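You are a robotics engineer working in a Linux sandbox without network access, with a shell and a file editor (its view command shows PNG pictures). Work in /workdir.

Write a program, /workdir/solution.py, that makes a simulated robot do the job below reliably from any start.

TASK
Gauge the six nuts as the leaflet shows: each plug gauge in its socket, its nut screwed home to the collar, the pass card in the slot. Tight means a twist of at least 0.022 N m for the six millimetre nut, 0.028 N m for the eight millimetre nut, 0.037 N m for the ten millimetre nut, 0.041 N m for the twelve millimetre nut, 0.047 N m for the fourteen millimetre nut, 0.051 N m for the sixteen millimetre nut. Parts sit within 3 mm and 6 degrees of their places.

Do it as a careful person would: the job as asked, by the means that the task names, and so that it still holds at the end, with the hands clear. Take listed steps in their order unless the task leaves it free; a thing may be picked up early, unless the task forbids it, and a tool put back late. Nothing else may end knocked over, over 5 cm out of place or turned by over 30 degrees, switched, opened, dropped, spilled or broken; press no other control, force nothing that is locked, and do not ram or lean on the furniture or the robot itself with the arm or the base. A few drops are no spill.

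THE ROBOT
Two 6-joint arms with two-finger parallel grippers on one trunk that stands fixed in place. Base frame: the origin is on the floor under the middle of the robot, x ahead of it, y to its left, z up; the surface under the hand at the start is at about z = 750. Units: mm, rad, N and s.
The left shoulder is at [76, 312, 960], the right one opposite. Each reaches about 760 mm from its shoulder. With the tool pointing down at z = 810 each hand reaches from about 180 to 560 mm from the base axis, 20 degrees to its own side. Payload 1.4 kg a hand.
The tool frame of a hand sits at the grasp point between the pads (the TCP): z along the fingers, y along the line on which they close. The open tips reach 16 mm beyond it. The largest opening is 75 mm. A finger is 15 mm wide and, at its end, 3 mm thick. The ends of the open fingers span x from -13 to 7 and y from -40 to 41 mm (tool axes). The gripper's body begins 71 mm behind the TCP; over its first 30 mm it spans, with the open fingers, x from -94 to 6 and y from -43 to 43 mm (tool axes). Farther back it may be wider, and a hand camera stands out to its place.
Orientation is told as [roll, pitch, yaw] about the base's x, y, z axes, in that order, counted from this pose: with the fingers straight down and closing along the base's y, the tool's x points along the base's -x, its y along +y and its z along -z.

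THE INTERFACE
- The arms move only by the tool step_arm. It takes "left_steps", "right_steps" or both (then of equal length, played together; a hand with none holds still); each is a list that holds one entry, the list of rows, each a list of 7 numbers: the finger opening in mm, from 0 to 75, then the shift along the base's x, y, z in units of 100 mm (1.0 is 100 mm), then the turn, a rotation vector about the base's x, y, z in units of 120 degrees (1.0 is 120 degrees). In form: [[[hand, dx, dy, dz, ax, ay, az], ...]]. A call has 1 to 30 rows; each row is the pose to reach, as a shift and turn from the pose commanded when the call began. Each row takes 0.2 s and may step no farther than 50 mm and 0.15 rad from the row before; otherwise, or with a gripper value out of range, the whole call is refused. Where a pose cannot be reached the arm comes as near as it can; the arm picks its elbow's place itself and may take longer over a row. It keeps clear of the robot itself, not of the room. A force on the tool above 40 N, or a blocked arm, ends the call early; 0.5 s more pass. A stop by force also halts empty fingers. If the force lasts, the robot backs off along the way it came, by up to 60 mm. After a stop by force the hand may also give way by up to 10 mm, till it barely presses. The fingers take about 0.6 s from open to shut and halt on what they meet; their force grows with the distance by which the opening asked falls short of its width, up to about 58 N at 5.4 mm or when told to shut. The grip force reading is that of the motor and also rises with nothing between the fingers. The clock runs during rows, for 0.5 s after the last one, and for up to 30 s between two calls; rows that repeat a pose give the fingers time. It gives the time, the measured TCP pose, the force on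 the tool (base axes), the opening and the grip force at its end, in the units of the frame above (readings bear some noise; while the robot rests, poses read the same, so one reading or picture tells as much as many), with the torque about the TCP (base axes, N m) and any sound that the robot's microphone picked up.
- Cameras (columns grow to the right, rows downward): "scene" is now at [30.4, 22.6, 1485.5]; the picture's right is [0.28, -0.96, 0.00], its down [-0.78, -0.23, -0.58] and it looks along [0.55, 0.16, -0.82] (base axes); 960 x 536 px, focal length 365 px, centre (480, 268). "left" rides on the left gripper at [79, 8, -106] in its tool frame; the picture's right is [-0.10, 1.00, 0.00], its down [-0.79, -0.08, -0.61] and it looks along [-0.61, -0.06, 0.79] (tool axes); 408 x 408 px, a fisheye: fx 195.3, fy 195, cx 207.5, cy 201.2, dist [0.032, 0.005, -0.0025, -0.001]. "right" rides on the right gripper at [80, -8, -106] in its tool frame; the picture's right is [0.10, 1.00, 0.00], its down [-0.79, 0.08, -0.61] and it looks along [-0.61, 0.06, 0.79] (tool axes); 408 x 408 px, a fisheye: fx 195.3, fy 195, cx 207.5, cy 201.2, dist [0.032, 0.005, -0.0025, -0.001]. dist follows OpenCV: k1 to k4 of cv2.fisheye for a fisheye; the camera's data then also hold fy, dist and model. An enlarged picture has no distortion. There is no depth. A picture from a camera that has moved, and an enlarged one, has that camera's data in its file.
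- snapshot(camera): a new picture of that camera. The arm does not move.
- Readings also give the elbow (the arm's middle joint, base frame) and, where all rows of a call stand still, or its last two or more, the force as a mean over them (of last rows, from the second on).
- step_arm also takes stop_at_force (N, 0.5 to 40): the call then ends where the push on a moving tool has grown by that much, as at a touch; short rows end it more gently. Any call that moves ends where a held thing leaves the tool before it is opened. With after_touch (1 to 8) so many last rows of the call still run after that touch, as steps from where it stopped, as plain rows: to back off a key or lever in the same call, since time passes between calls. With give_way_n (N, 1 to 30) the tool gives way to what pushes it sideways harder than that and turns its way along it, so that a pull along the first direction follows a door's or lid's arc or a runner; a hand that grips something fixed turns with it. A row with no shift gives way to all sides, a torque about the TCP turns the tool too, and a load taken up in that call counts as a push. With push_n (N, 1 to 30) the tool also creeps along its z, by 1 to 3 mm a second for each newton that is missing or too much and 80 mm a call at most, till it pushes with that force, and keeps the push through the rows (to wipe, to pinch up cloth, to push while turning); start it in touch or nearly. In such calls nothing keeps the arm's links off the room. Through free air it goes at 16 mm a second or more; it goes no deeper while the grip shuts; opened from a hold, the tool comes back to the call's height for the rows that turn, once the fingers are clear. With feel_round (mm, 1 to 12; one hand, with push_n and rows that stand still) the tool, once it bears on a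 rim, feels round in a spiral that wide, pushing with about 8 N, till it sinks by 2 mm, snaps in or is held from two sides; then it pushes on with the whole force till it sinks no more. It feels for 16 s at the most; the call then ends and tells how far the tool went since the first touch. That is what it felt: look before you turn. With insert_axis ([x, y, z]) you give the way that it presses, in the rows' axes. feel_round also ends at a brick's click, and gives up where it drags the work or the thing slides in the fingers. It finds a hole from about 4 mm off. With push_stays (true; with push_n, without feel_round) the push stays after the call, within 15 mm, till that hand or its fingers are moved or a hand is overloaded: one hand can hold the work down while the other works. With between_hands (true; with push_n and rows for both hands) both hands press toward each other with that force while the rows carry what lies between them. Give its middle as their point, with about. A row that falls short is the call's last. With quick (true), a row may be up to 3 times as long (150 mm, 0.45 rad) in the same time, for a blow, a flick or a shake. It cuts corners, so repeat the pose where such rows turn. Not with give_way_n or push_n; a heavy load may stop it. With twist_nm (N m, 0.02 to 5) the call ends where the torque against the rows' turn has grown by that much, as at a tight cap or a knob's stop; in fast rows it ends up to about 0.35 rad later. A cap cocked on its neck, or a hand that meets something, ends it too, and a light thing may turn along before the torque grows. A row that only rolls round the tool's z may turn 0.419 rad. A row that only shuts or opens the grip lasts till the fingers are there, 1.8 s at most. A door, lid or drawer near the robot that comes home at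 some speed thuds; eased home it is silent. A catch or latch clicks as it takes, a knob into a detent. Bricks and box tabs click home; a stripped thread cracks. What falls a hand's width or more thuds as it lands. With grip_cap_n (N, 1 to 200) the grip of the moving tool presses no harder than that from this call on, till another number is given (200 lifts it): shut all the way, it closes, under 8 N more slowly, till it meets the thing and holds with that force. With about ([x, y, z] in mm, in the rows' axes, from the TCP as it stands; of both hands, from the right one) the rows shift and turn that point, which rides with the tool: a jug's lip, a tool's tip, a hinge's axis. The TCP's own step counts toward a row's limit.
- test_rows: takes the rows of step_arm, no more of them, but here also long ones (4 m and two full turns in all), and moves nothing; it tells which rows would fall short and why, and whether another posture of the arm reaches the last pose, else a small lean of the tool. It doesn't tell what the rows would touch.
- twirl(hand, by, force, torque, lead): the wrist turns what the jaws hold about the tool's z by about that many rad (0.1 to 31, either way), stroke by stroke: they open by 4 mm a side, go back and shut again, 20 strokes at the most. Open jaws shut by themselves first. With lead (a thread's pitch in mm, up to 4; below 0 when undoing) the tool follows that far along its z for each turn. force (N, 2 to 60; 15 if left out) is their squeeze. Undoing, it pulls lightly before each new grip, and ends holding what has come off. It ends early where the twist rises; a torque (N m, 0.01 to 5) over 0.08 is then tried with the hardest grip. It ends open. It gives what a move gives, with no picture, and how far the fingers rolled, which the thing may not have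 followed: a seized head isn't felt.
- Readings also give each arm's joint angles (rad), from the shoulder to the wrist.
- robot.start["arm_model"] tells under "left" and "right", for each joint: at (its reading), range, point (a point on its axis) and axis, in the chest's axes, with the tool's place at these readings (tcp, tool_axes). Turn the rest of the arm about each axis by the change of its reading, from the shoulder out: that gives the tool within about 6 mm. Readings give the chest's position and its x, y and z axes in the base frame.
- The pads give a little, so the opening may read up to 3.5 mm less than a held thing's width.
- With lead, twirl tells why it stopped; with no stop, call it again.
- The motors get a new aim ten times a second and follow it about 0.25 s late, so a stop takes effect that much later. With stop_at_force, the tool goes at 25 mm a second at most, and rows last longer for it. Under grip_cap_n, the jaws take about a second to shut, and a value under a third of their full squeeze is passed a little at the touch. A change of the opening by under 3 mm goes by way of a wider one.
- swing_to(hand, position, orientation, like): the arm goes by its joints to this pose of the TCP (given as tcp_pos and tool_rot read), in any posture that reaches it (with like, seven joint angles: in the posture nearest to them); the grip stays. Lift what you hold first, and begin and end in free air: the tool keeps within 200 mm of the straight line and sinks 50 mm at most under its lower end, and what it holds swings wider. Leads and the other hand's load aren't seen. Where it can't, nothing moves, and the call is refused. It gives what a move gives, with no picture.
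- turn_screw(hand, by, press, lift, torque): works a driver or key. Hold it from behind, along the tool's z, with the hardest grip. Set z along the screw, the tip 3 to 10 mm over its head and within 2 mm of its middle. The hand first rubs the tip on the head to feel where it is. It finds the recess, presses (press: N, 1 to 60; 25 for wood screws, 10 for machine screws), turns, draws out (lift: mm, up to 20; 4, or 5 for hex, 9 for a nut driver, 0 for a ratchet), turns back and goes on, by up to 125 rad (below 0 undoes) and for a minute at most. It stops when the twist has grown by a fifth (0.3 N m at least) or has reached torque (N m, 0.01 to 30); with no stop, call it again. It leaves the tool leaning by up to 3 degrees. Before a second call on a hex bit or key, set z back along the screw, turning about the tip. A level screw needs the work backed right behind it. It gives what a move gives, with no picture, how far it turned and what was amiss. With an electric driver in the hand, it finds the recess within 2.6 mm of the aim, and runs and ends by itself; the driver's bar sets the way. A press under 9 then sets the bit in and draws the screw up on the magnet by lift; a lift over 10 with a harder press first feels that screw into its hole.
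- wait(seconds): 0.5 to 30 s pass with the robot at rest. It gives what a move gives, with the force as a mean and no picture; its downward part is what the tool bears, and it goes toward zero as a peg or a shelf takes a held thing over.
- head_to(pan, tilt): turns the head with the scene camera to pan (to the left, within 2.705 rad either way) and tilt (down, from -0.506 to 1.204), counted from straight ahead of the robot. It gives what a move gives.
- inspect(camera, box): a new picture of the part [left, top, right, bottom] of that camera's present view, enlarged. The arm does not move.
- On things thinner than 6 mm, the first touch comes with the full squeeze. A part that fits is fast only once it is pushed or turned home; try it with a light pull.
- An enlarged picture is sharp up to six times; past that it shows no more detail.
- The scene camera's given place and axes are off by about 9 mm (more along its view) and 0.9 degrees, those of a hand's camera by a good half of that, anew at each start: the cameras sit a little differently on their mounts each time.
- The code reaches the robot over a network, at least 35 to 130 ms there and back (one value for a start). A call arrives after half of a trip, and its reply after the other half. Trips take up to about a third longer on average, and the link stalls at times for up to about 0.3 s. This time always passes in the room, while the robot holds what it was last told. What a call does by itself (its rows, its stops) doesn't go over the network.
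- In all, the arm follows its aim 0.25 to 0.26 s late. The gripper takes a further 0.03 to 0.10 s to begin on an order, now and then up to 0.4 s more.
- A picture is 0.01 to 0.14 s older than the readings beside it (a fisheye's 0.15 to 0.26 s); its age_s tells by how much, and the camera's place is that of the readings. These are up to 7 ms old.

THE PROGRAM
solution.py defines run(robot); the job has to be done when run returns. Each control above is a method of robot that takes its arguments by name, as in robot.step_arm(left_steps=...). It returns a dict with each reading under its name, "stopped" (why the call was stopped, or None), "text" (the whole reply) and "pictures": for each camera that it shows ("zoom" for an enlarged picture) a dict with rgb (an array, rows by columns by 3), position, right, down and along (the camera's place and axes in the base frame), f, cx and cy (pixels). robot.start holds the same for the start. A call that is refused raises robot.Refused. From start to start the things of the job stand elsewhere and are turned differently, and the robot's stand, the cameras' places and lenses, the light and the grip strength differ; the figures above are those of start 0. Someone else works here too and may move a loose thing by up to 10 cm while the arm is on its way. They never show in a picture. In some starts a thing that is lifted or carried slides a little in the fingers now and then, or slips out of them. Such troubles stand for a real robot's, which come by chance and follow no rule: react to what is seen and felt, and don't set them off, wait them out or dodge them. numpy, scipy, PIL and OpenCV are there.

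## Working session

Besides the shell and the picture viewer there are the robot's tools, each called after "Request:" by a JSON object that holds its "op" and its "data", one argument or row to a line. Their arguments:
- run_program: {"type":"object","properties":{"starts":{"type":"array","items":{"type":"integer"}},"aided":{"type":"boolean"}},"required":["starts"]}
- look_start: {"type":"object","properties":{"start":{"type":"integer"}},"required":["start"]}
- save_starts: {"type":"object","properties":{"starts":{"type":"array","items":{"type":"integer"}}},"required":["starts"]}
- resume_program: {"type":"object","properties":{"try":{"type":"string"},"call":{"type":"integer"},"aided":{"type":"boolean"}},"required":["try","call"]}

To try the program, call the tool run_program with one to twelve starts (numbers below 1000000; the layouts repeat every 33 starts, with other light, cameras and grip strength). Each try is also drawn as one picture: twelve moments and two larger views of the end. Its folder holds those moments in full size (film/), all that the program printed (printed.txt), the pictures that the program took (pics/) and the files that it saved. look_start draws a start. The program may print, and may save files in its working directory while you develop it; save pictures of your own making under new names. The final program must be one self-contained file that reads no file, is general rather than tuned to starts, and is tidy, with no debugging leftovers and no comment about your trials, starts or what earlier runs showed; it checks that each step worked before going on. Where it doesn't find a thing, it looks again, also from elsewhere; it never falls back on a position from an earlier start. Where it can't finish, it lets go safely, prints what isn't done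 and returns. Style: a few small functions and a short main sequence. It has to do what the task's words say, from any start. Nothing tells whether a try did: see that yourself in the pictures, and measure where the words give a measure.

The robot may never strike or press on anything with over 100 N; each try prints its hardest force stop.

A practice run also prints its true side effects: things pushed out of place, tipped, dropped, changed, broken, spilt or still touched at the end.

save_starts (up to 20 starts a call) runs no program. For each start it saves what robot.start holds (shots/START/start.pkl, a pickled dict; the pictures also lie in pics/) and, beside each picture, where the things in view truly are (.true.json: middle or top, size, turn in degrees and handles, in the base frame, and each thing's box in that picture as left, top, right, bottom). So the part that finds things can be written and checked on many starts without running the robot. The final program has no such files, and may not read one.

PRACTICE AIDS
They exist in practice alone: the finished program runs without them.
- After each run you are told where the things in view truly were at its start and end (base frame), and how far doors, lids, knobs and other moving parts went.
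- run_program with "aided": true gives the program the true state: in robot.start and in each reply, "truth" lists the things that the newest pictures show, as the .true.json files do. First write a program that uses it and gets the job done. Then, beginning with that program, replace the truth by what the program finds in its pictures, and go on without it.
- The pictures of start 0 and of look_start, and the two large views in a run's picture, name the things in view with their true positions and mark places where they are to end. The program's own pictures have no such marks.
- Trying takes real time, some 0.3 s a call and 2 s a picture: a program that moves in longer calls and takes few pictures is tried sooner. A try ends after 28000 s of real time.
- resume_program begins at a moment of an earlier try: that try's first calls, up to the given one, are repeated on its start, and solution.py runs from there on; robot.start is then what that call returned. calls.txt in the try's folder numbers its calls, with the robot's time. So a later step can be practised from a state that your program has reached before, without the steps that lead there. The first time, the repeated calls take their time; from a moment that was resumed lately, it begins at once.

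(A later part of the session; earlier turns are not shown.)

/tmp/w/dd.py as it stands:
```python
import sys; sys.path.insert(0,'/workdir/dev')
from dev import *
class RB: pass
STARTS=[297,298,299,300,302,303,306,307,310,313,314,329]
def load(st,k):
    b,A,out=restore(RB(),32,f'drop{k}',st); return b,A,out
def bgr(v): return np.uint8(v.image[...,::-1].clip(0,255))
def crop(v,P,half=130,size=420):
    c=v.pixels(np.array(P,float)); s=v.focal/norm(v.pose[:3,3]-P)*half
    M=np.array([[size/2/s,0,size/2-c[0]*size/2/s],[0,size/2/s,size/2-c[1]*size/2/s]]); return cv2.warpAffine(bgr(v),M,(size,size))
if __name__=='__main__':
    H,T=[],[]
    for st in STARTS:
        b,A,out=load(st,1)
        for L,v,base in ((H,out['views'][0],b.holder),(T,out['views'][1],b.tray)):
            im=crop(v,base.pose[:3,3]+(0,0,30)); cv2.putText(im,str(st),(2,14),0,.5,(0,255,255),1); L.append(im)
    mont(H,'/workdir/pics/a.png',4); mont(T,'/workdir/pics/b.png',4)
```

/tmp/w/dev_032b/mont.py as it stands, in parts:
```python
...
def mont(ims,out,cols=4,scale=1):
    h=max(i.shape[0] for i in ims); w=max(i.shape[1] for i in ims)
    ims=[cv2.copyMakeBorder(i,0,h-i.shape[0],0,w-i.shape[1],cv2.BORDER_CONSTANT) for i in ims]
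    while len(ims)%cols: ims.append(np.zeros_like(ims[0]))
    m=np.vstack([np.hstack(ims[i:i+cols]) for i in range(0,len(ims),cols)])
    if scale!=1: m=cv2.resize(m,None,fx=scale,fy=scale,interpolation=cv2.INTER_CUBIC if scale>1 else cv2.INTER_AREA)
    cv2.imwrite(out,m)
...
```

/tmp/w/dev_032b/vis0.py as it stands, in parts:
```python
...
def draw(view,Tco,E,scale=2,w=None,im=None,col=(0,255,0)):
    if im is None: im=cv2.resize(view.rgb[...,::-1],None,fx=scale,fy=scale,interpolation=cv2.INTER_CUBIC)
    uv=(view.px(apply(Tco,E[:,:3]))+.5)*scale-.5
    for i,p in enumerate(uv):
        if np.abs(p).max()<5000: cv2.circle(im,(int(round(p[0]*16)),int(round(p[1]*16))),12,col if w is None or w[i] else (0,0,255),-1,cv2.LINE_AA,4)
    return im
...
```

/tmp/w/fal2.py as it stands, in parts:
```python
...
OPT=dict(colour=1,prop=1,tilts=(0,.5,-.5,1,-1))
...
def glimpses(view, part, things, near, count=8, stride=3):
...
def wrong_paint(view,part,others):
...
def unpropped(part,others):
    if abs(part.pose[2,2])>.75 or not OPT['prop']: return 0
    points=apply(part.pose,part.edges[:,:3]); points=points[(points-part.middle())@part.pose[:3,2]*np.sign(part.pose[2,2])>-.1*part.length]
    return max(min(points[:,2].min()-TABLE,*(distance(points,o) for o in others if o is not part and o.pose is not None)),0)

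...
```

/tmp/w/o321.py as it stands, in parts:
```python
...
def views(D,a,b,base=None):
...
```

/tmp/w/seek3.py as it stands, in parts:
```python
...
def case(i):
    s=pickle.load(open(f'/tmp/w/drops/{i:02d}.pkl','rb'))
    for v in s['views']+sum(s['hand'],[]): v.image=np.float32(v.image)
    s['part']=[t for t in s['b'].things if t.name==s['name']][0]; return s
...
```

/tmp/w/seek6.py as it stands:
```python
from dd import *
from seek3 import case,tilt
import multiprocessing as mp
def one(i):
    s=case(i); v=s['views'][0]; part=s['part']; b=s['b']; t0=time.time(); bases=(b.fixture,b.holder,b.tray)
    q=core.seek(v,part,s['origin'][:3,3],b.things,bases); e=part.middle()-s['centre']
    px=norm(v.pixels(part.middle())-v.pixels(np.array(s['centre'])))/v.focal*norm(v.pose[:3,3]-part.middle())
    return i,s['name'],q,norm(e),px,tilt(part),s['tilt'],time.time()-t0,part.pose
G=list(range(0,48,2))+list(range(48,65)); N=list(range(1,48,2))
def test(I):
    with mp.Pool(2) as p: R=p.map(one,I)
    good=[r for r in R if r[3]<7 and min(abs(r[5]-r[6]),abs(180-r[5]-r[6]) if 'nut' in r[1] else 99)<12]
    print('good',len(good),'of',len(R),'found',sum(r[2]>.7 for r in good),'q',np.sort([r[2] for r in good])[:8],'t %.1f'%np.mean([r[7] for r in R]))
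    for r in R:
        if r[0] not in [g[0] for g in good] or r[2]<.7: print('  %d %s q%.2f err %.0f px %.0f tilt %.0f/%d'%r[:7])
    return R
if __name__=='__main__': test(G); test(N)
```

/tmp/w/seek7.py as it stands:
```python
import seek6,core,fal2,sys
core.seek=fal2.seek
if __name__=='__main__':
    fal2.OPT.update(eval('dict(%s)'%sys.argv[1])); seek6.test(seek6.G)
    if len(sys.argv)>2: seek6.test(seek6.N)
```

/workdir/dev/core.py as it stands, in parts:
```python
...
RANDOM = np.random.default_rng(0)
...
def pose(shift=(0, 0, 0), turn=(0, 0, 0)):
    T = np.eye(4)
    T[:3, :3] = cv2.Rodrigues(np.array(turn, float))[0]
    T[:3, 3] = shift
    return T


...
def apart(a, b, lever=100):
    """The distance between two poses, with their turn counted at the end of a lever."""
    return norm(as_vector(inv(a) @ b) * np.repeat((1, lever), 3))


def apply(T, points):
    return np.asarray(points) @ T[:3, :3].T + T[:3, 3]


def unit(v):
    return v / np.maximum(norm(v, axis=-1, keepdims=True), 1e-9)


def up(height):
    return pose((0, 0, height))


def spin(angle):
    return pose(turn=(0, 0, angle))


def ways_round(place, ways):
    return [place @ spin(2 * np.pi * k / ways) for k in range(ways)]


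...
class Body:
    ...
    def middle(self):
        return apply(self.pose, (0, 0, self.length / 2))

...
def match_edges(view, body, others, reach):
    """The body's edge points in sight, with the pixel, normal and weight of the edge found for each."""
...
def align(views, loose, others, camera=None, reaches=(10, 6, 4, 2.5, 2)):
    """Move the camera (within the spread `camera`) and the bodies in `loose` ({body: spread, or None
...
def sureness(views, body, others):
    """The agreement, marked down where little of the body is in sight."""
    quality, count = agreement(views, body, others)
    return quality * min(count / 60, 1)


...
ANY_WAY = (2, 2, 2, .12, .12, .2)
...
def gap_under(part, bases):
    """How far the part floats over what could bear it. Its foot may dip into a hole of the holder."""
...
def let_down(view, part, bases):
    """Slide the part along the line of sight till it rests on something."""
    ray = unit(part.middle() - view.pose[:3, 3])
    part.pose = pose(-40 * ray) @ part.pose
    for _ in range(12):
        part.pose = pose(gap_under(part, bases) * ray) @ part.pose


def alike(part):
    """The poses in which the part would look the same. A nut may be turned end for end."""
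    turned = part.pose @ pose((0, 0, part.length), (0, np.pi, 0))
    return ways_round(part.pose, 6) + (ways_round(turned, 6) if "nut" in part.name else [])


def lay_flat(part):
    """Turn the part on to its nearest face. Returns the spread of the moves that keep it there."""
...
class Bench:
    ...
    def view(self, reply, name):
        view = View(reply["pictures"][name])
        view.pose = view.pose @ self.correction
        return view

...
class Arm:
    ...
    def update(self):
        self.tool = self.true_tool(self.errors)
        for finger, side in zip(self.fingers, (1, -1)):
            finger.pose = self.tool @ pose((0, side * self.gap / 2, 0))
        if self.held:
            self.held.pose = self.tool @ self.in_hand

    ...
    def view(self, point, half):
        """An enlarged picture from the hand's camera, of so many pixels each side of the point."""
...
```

```bash
cp /tmp/w/solution_031.py /workdir/solution.py; cd /tmp/w; cat seek3.py | head -50; time OMP_NUM_THREADS=1 python3 seek7.py "rounds=2,colour=0"
```

```text
from dd import *
def case(i):
    s=pickle.load(open(f'/tmp/w/drops/{i:02d}.pkl','rb'))
    for v in s['views']+sum(s['hand'],[]): v.image=np.float32(v.image)
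    s['part']=[t for t in s['b'].things if t.name==s['name']][0]; return s
def seek(v,b,part,near):
    bases=(b.fixture,b.holder,b.tray); T=[]
    for rank,place in enumerate(glimpses(v,part,b.things,near)):
        part.pose=place; let_down(v,part,bases); place=part.pose
        T.append((fit_fallen([v],part,[place@spin(a*DEG) for a in (0,20,40)],b.things,bases),rank,part.pose))
    return sorted(T,key=lambda t:-t[0])
def tilt(p): return np.arccos(np.clip(p.pose[2,2],-1,1))/DEG
if __name__=='__main__':
  R={}
  for i in range(int(sys.argv[1]),48,2):
    s=case(i); v=s['views'][0]; part=s['part']; b=s['b']; t0=time.time()
    T=seek(v,b,part,s['origin'][:3,3]); part.pose=T[0][2]; c=part.middle(); R[i]=T
    wrong=[x[0] for x in T if norm(apply(x[2],(0,0,part.length/2))-s['centre'])>18]
    print(i,s['st'],'%-9s'%s['name'],'q%.2f rank %d'%T[0][:2],'false %.2f'%max(wrong+[0]),'err',(c-s['centre']).round(1),'tilt %.0f'%tilt(part),s['tilt'],'%.1fs'%(time.time()-t0),flush=True)
  pickle.dump(R,open(f'seek{sys.argv[1]}.pkl','wb'))
good 26 of 41 found 26 q [0.76 0.79 0.81 0.83 0.83 0.84 0.84 0.87] t 6.6
  0 M8 gauge q0.55 err 89 px 89 tilt 90/0
  6 M8 gauge q0.43 err 89 px 85 tilt 122/6
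  8 M6 gauge q0.66 err 52 px 50 tilt 90/90
  14 M6 gauge q0.71 err 90 px 56 tilt 30/90
  18 M8 gauge q0.80 err 24 px 20 tilt 130/90
  20 M8 gauge q0.80 err 25 px 17 tilt 129/90
  22 M10 gauge q0.79 err 12 px 1 tilt 16/15
  24 M10 gauge q0.65 err 9 px 8 tilt 102/95
  50 M10 gauge q0.79 err 27 px 19 tilt 127/90
  51 M10 gauge q0.96 err 15 px 4 tilt 71/90
  52 M12 gauge q0.56 err 73 px 50 tilt 34/115
  53 M12 gauge q0.63 err 72 px 51 tilt 36/115
  54 M10 gauge q0.64 err 26 px 1 tilt 91/88
  57 M16 gauge q0.78 err 16 px 1 tilt 25/26
  58 M16 gauge q0.80 err 17 px 1 tilt 25/26
real	2m29.364s
user	4m22.391s
sys	0m3.652s
```

```bash
cd /tmp/w; cat seek8.py; cat dd.py; time OMP_NUM_THREADS=1 python3 seek7.py "rounds=1,colour=1"
```

```text
import seek6,core,fal2,sys
from seek6 import *
core.seek=fal2.seek
if __name__=='__main__':
    fal2.OPT.update(eval('dict(%s)'%sys.argv[1])); R=seek6.test(seek6.G); L=[]; C={}
    for r in R:
        s=case(r[0]); v=s['views'][0]; part=s['part']; part.pose=r[8]; b=s['b']
        w=fal2.wrong_paint(v,part,b.things)
        if r[4]<4:
            P=apply(part.pose,np.vstack([ngon(.4*part.width,z,6) for z in np.linspace(4,56,8)])); c=np.median(v.colours(v.pixels(P)[None])[0],0)
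            C.setdefault(part.size,[]).append((r[0],round(w,2),c.round(),round(fal2.unpropped(part,b.things))))
        if r[3]>7 or r[2]<.7:
            im=draw(v,[part],b.things,1); v.image=np.float32(im[...,::-1]); im=crop(v,np.array(s['centre']),75,400); cv2.putText(im,"%d q%.2f w%.2f"%(r[0],r[2],w),(2,14),0,.5,(0,255,255),1); L.append(im)
    mont(L,'/workdir/pics/a.png',4)
    if len(sys.argv)>2:
      for k in sorted(C): print(k,*[f'{a}:{b} {c} {d};' for a,b,c,d in C[k]])
import sys; sys.path.insert(0,'/workdir/dev')
from dev import *
class RB: pass
STARTS=[297,298,299,300,302,303,306,307,310,313,314,329]
def load(st,k):
    b,A,out=restore(RB(),32,f'drop{k}',st); return b,A,out
def bgr(v): return np.uint8(v.image[...,::-1].clip(0,255))
def crop(v,P,half=130,size=420):
    c=v.pixels(np.array(P,float)); s=v.focal/norm(v.pose[:3,3]-P)*half
    M=np.array([[size/2/s,0,size/2-c[0]*size/2/s],[0,size/2/s,size/2-c[1]*size/2/s]]); return cv2.warpAffine(bgr(v),M,(size,size))
if __name__=='__main__':
    H,T=[],[]
    for st in STARTS:
        b,A,out=load(st,1)
        for L,v,base in ((H,out['views'][0],b.holder),(T,out['views'][1],b.tray)):
            im=crop(v,base.pose[:3,3]+(0,0,30)); cv2.putText(im,str(st),(2,14),0,.5,(0,255,255),1); L.append(im)
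    mont(H,'/workdir/pics/a.png',4); mont(T,'/workdir/pics/b.png',4)
good 30 of 41 found 29 q [0.66 0.7  0.71 0.74 0.76 0.76 0.76 0.78] t 4.8
  0 M8 gauge q0.72 err 24 px 0 tilt 0/0
  8 M6 gauge q0.69 err 52 px 50 tilt 90/90
  18 M8 gauge q0.70 err 15 px 12 tilt 108/90
  22 M10 gauge q0.73 err 13 px 1 tilt 16/15
  24 M10 gauge q0.62 err 9 px 8 tilt 102/95
  50 M10 gauge q0.73 err 27 px 19 tilt 128/90
  51 M10 gauge q0.70 err 11 px 12 tilt 90/90
  52 M12 gauge q0.66 err 9 px 5 tilt 118/115
  56 M6 gauge q0.78 err 18 px 16 tilt 90/90
  57 M16 gauge q0.61 err 17 px 10 tilt 29/26
  58 M16 gauge q0.55 err 15 px 10 tilt 24/26
  59 M8 gauge q0.66 err 1 px 1 tilt 90/90
real	1m49.334s
user	3m10.052s
sys	0m3.272s
```

```bash
cd /tmp/w; cat > fal3.py <<'E'
from core import *
import core,fal2
from fal2 import OPT,glimpses,unpropped
def fit_fallen(views, part, starts, others, bases):
    fits, part.pivot = [], part.length / 2
    def merit(): return sureness(views, part, others)-OPT.get('wp',0)*fal2.wrong_paint(views[-1],part,others)
    for start in starts:
        part.pose = start
        align(views, {part: ANY_WAY}, others, reaches=(8, 5, 3, 2))
        askew = part.pose
        if max(way[2, 2] for way in alike(part)) > -.7:
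            fits.append((merit() - .04 - OPT.get('gw',.02) * abs(gap_under(part, bases))-.01*unpropped(part,others), part.pose))
        for under in (bases, [base for base in bases if base.name == "tray"]):
            part.pose = askew
            spread = lay_flat(part)
            let_down(views[0], part, under)
            if gap_under(part, bases) > -3 and not (fits and apart(fits[-1][1],part.pose)<.01):
                align(views, {part: spread}, others, reaches=(5, 3, 2))
                fits.append((merit(), part.pose))
    quality, part.pose = max(fits, key=lambda fit: fit[0], default=(0, part.pose))
    part.pose, part.pivot = max(alike(part), key=lambda way: way[2, 2]), 0
    return quality
def seek(view, part, near, things, bases):
    def rested(place):
        part.pose=place; let_down(view, part, bases); return part.pose
    starts = [way for place in glimpses(view, part, things, near) for way in ways_round(rested(place), 18)[:3]]
    quality=fit_fallen([view], part, starts, things, bases)
    half=part.length/2
    for _ in range(OPT.get('rounds',3)):
        best=part.pose; middle = best @ up(half)
        ray=unit(apply(inv(middle),view.pose[:3,3])); hinge=unit(np.cross((0,0,1),ray))
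        draws=RANDOM.uniform(-1,1,(OPT.get('n',40),4))*(.5*half,np.pi,.15,.5)
        starts = [rested(middle @ up(shift) @ pose(turn=ray*veer) @ pose(turn=hinge*tilt) @ spin(roll) @ up(-half)) for shift, tilt, veer, roll in draws]
        q=fit_fallen([view], part, starts, things, bases)
        q=fit_fallen([view], part, [part.pose]+ways_round(rested(part.pose),18)[:3], things, bases)
        if q>quality: quality=q
        else: part.pose=best
    return quality
E
sed 's/fal2/fal3/g' seek7.py > seek7b.py; time OMP_NUM_THREADS=1 python3 seek7b.py "rounds=3,colour=1"
```

```text
good 28 of 41 found 28 q [0.76 0.81 0.82 0.83 0.84 0.86 0.87 0.87] t 7.9
  0 M8 gauge q0.79 err 24 px 0 tilt 0/0
  6 M8 gauge q0.81 err 18 px 6 tilt 17/6
  8 M6 gauge q0.69 err 52 px 50 tilt 90/90
  18 M8 gauge q0.81 err 25 px 20 tilt 130/90
  22 M10 gauge q0.78 err 13 px 1 tilt 16/15
  38 M12 gauge q0.87 err 10 px 8 tilt 57/73
  46 M16 gauge q0.77 err 21 px 20 tilt 90/90
  51 M10 gauge q0.90 err 11 px 2 tilt 78/90
  52 M12 gauge q0.74 err 14 px 7 tilt 106/115
  54 M10 gauge q0.62 err 33 px 7 tilt 91/88
  56 M6 gauge q0.81 err 25 px 21 tilt 90/90
  57 M16 gauge q0.79 err 17 px 1 tilt 25/26
  58 M16 gauge q0.79 err 18 px 0 tilt 26/26
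real	3m0.544s
user	5m17.532s
sys	0m4.341s
```

```bash
cd /tmp/w; cat > seek10.py <<'E'
import seek6,core,fal3,sys
from seek6 import *
core.seek=fal3.seek
if __name__=='__main__':
    fal3.OPT.update(eval('dict(%s)'%sys.argv[1])); R=seek6.test(eval(sys.argv[2])); L=[]
    for r in R:
        s=case(r[0]); v=s['views'][0]; part=s['part']; part.pose=r[8]; b=s['b']
        im=draw(v,[part],b.things,1); v.image=np.float32(im[...,::-1]); im=crop(v,np.array(s['centre']),65,400); cv2.putText(im,"%d q%.2f e%.0f"%(r[0],r[2],r[3]),(2,14),0,.5,(0,255,255),1); L.append(im)
    mont(L,'/workdir/pics/a.png',4)
E
OMP_NUM_THREADS=1 python3 seek10.py "rounds=3" "[6,8,18,38,46,51,52,54,56,57,22,24]"
```

```text
good 3 of 12 found 3 q [0.86 0.86 0.89] t 7.8
  6 M8 gauge q0.79 err 18 px 6 tilt 17/6
  8 M6 gauge q0.70 err 52 px 50 tilt 90/90
  18 M8 gauge q0.81 err 25 px 20 tilt 130/90
  38 M12 gauge q0.86 err 8 px 6 tilt 60/73
  52 M12 gauge q0.78 err 30 px 20 tilt 77/115
  56 M6 gauge q0.81 err 25 px 21 tilt 90/90
  57 M16 gauge q0.82 err 18 px 1 tilt 26/26
  22 M10 gauge q0.77 err 11 px 7 tilt 27/15
  24 M10 gauge q0.70 err 12 px 6 tilt 116/95
```

View /workdir/pics/a.png

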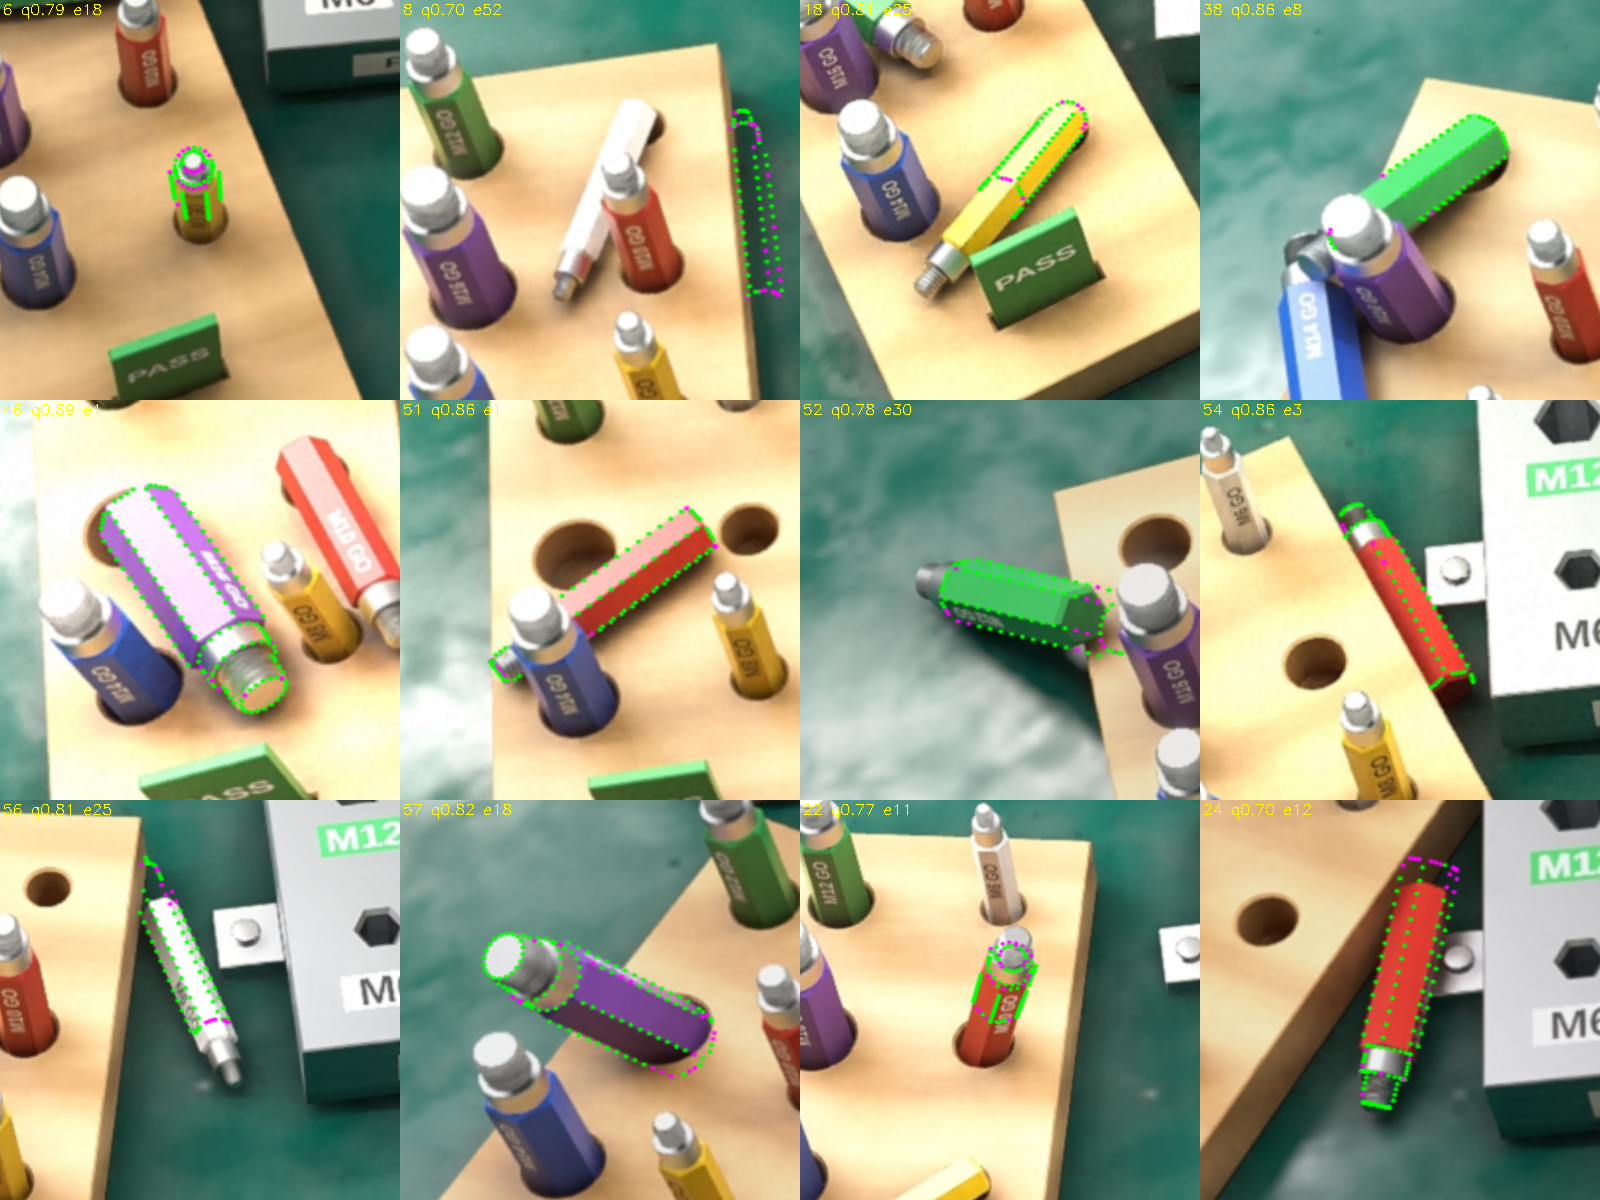

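```bash
cd /tmp/w; python3 - <<'E'
s=open('fal3.py').read()
s=s.replace("def fit_fallen(", '''def evidence(views, part, others):
    total=0
    for view in views:
        local, found, normals, weight = match_edges(view, part, others, 3)
        pixels=view.pixels(apply(part.pose, local)); cell=OPT.get('cell',4)*view.focal/norm(view.pose[:3,3]-part.middle())
        hit=(norm(pixels - found, axis=1) < 1.2)*weight
        cells,index,counts=np.unique(pixels//cell,axis=0,return_inverse=True,return_counts=True)
        total+=((hit-OPT.get('miss',.4))/counts[index.ravel()]).sum()
    return total/(part.length+2*part.width)/len(views)*OPT.get('k',2)
def fit_fallen(''',1)
s=s.replace("def merit(): return sureness(views, part, others)-","def merit(): return (evidence if OPT.get('ev',1) else sureness)(views, part, others)-")
s=s.replace("    return quality\n","    return quality\n",1)
s=s.replace("        else: part.pose=best\n    return quality","        else: part.pose=best\n    return sureness([view],part,things)")
open('fal3.py','w').write(s)
E
time OMP_NUM_THREADS=1 python3 seek7b.py "rounds=2,colour=1"
```

```text
good 32 of 41 found 32 q [0.76 0.81 0.81 0.81 0.84 0.85 0.86 0.86] t 6.2
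  0 M8 gauge q0.79 err 24 px 0 tilt 0/0
  18 M8 gauge q0.76 err 16 px 12 tilt 107/90
  22 M10 gauge q0.83 err 11 px 1 tilt 16/15
  24 M10 gauge q0.71 err 9 px 9 tilt 84/95
  50 M10 gauge q0.76 err 17 px 18 tilt 90/90
  51 M10 gauge q0.81 err 27 px 22 tilt 123/90
  52 M12 gauge q0.79 err 24 px 13 tilt 95/115
  57 M16 gauge q0.75 err 18 px 3 tilt 86/26
  58 M16 gauge q0.85 err 17 px 1 tilt 25/26
real	2m20.093s
user	4m6.299s
sys	0m4.294s
```

```bash
cd /tmp/w; for o in "rounds=5" "rounds=3,miss=.55" "rounds=3,miss=.55,cell=2"; do echo $o; OMP_NUM_THREADS=1 python3 seek10.py "$o" "[6,8,18,24,50,51,52,57,56,54,38,46]"; done
```

```text
rounds=5
good 9 of 12 found 9 q [0.79 0.83 0.84 0.86 0.87 0.89 0.9  0.93] t 11.5
  18 M8 gauge q0.76 err 16 px 12 tilt 107/90
  52 M12 gauge q0.78 err 24 px 13 tilt 94/115
  57 M16 gauge q0.84 err 18 px 0 tilt 26/26
rounds=3,miss=.55
good 7 of 12 found 6 q [0.64 0.8  0.84 0.84 0.87 0.92 0.95] t 7.8
  18 M8 gauge q0.76 err 16 px 12 tilt 107/90
  51 M10 gauge q0.73 err 13 px 14 tilt 90/90
  52 M12 gauge q0.80 err 20 px 13 tilt 134/115
  57 M16 gauge q0.85 err 19 px 1 tilt 25/26
  54 M10 gauge q0.64 err 6 px 6 tilt 90/88
  38 M12 gauge q0.92 err 8 px 5 tilt 62/73
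rounds=3,miss=.55,cell=2
good 6 of 12 found 6 q [0.81 0.84 0.86 0.87 0.92 0.95] t 7.5
  6 M8 gauge q0.83 err 18 px 6 tilt 17/6
  18 M8 gauge q0.89 err 25 px 20 tilt 130/90
  52 M12 gauge q0.82 err 30 px 20 tilt 77/115
  57 M16 gauge q0.74 err 20 px 3 tilt 85/26
  54 M10 gauge q0.66 err 33 px 7 tilt 91/88
  38 M12 gauge q0.92 err 8 px 5 tilt 62/73
```

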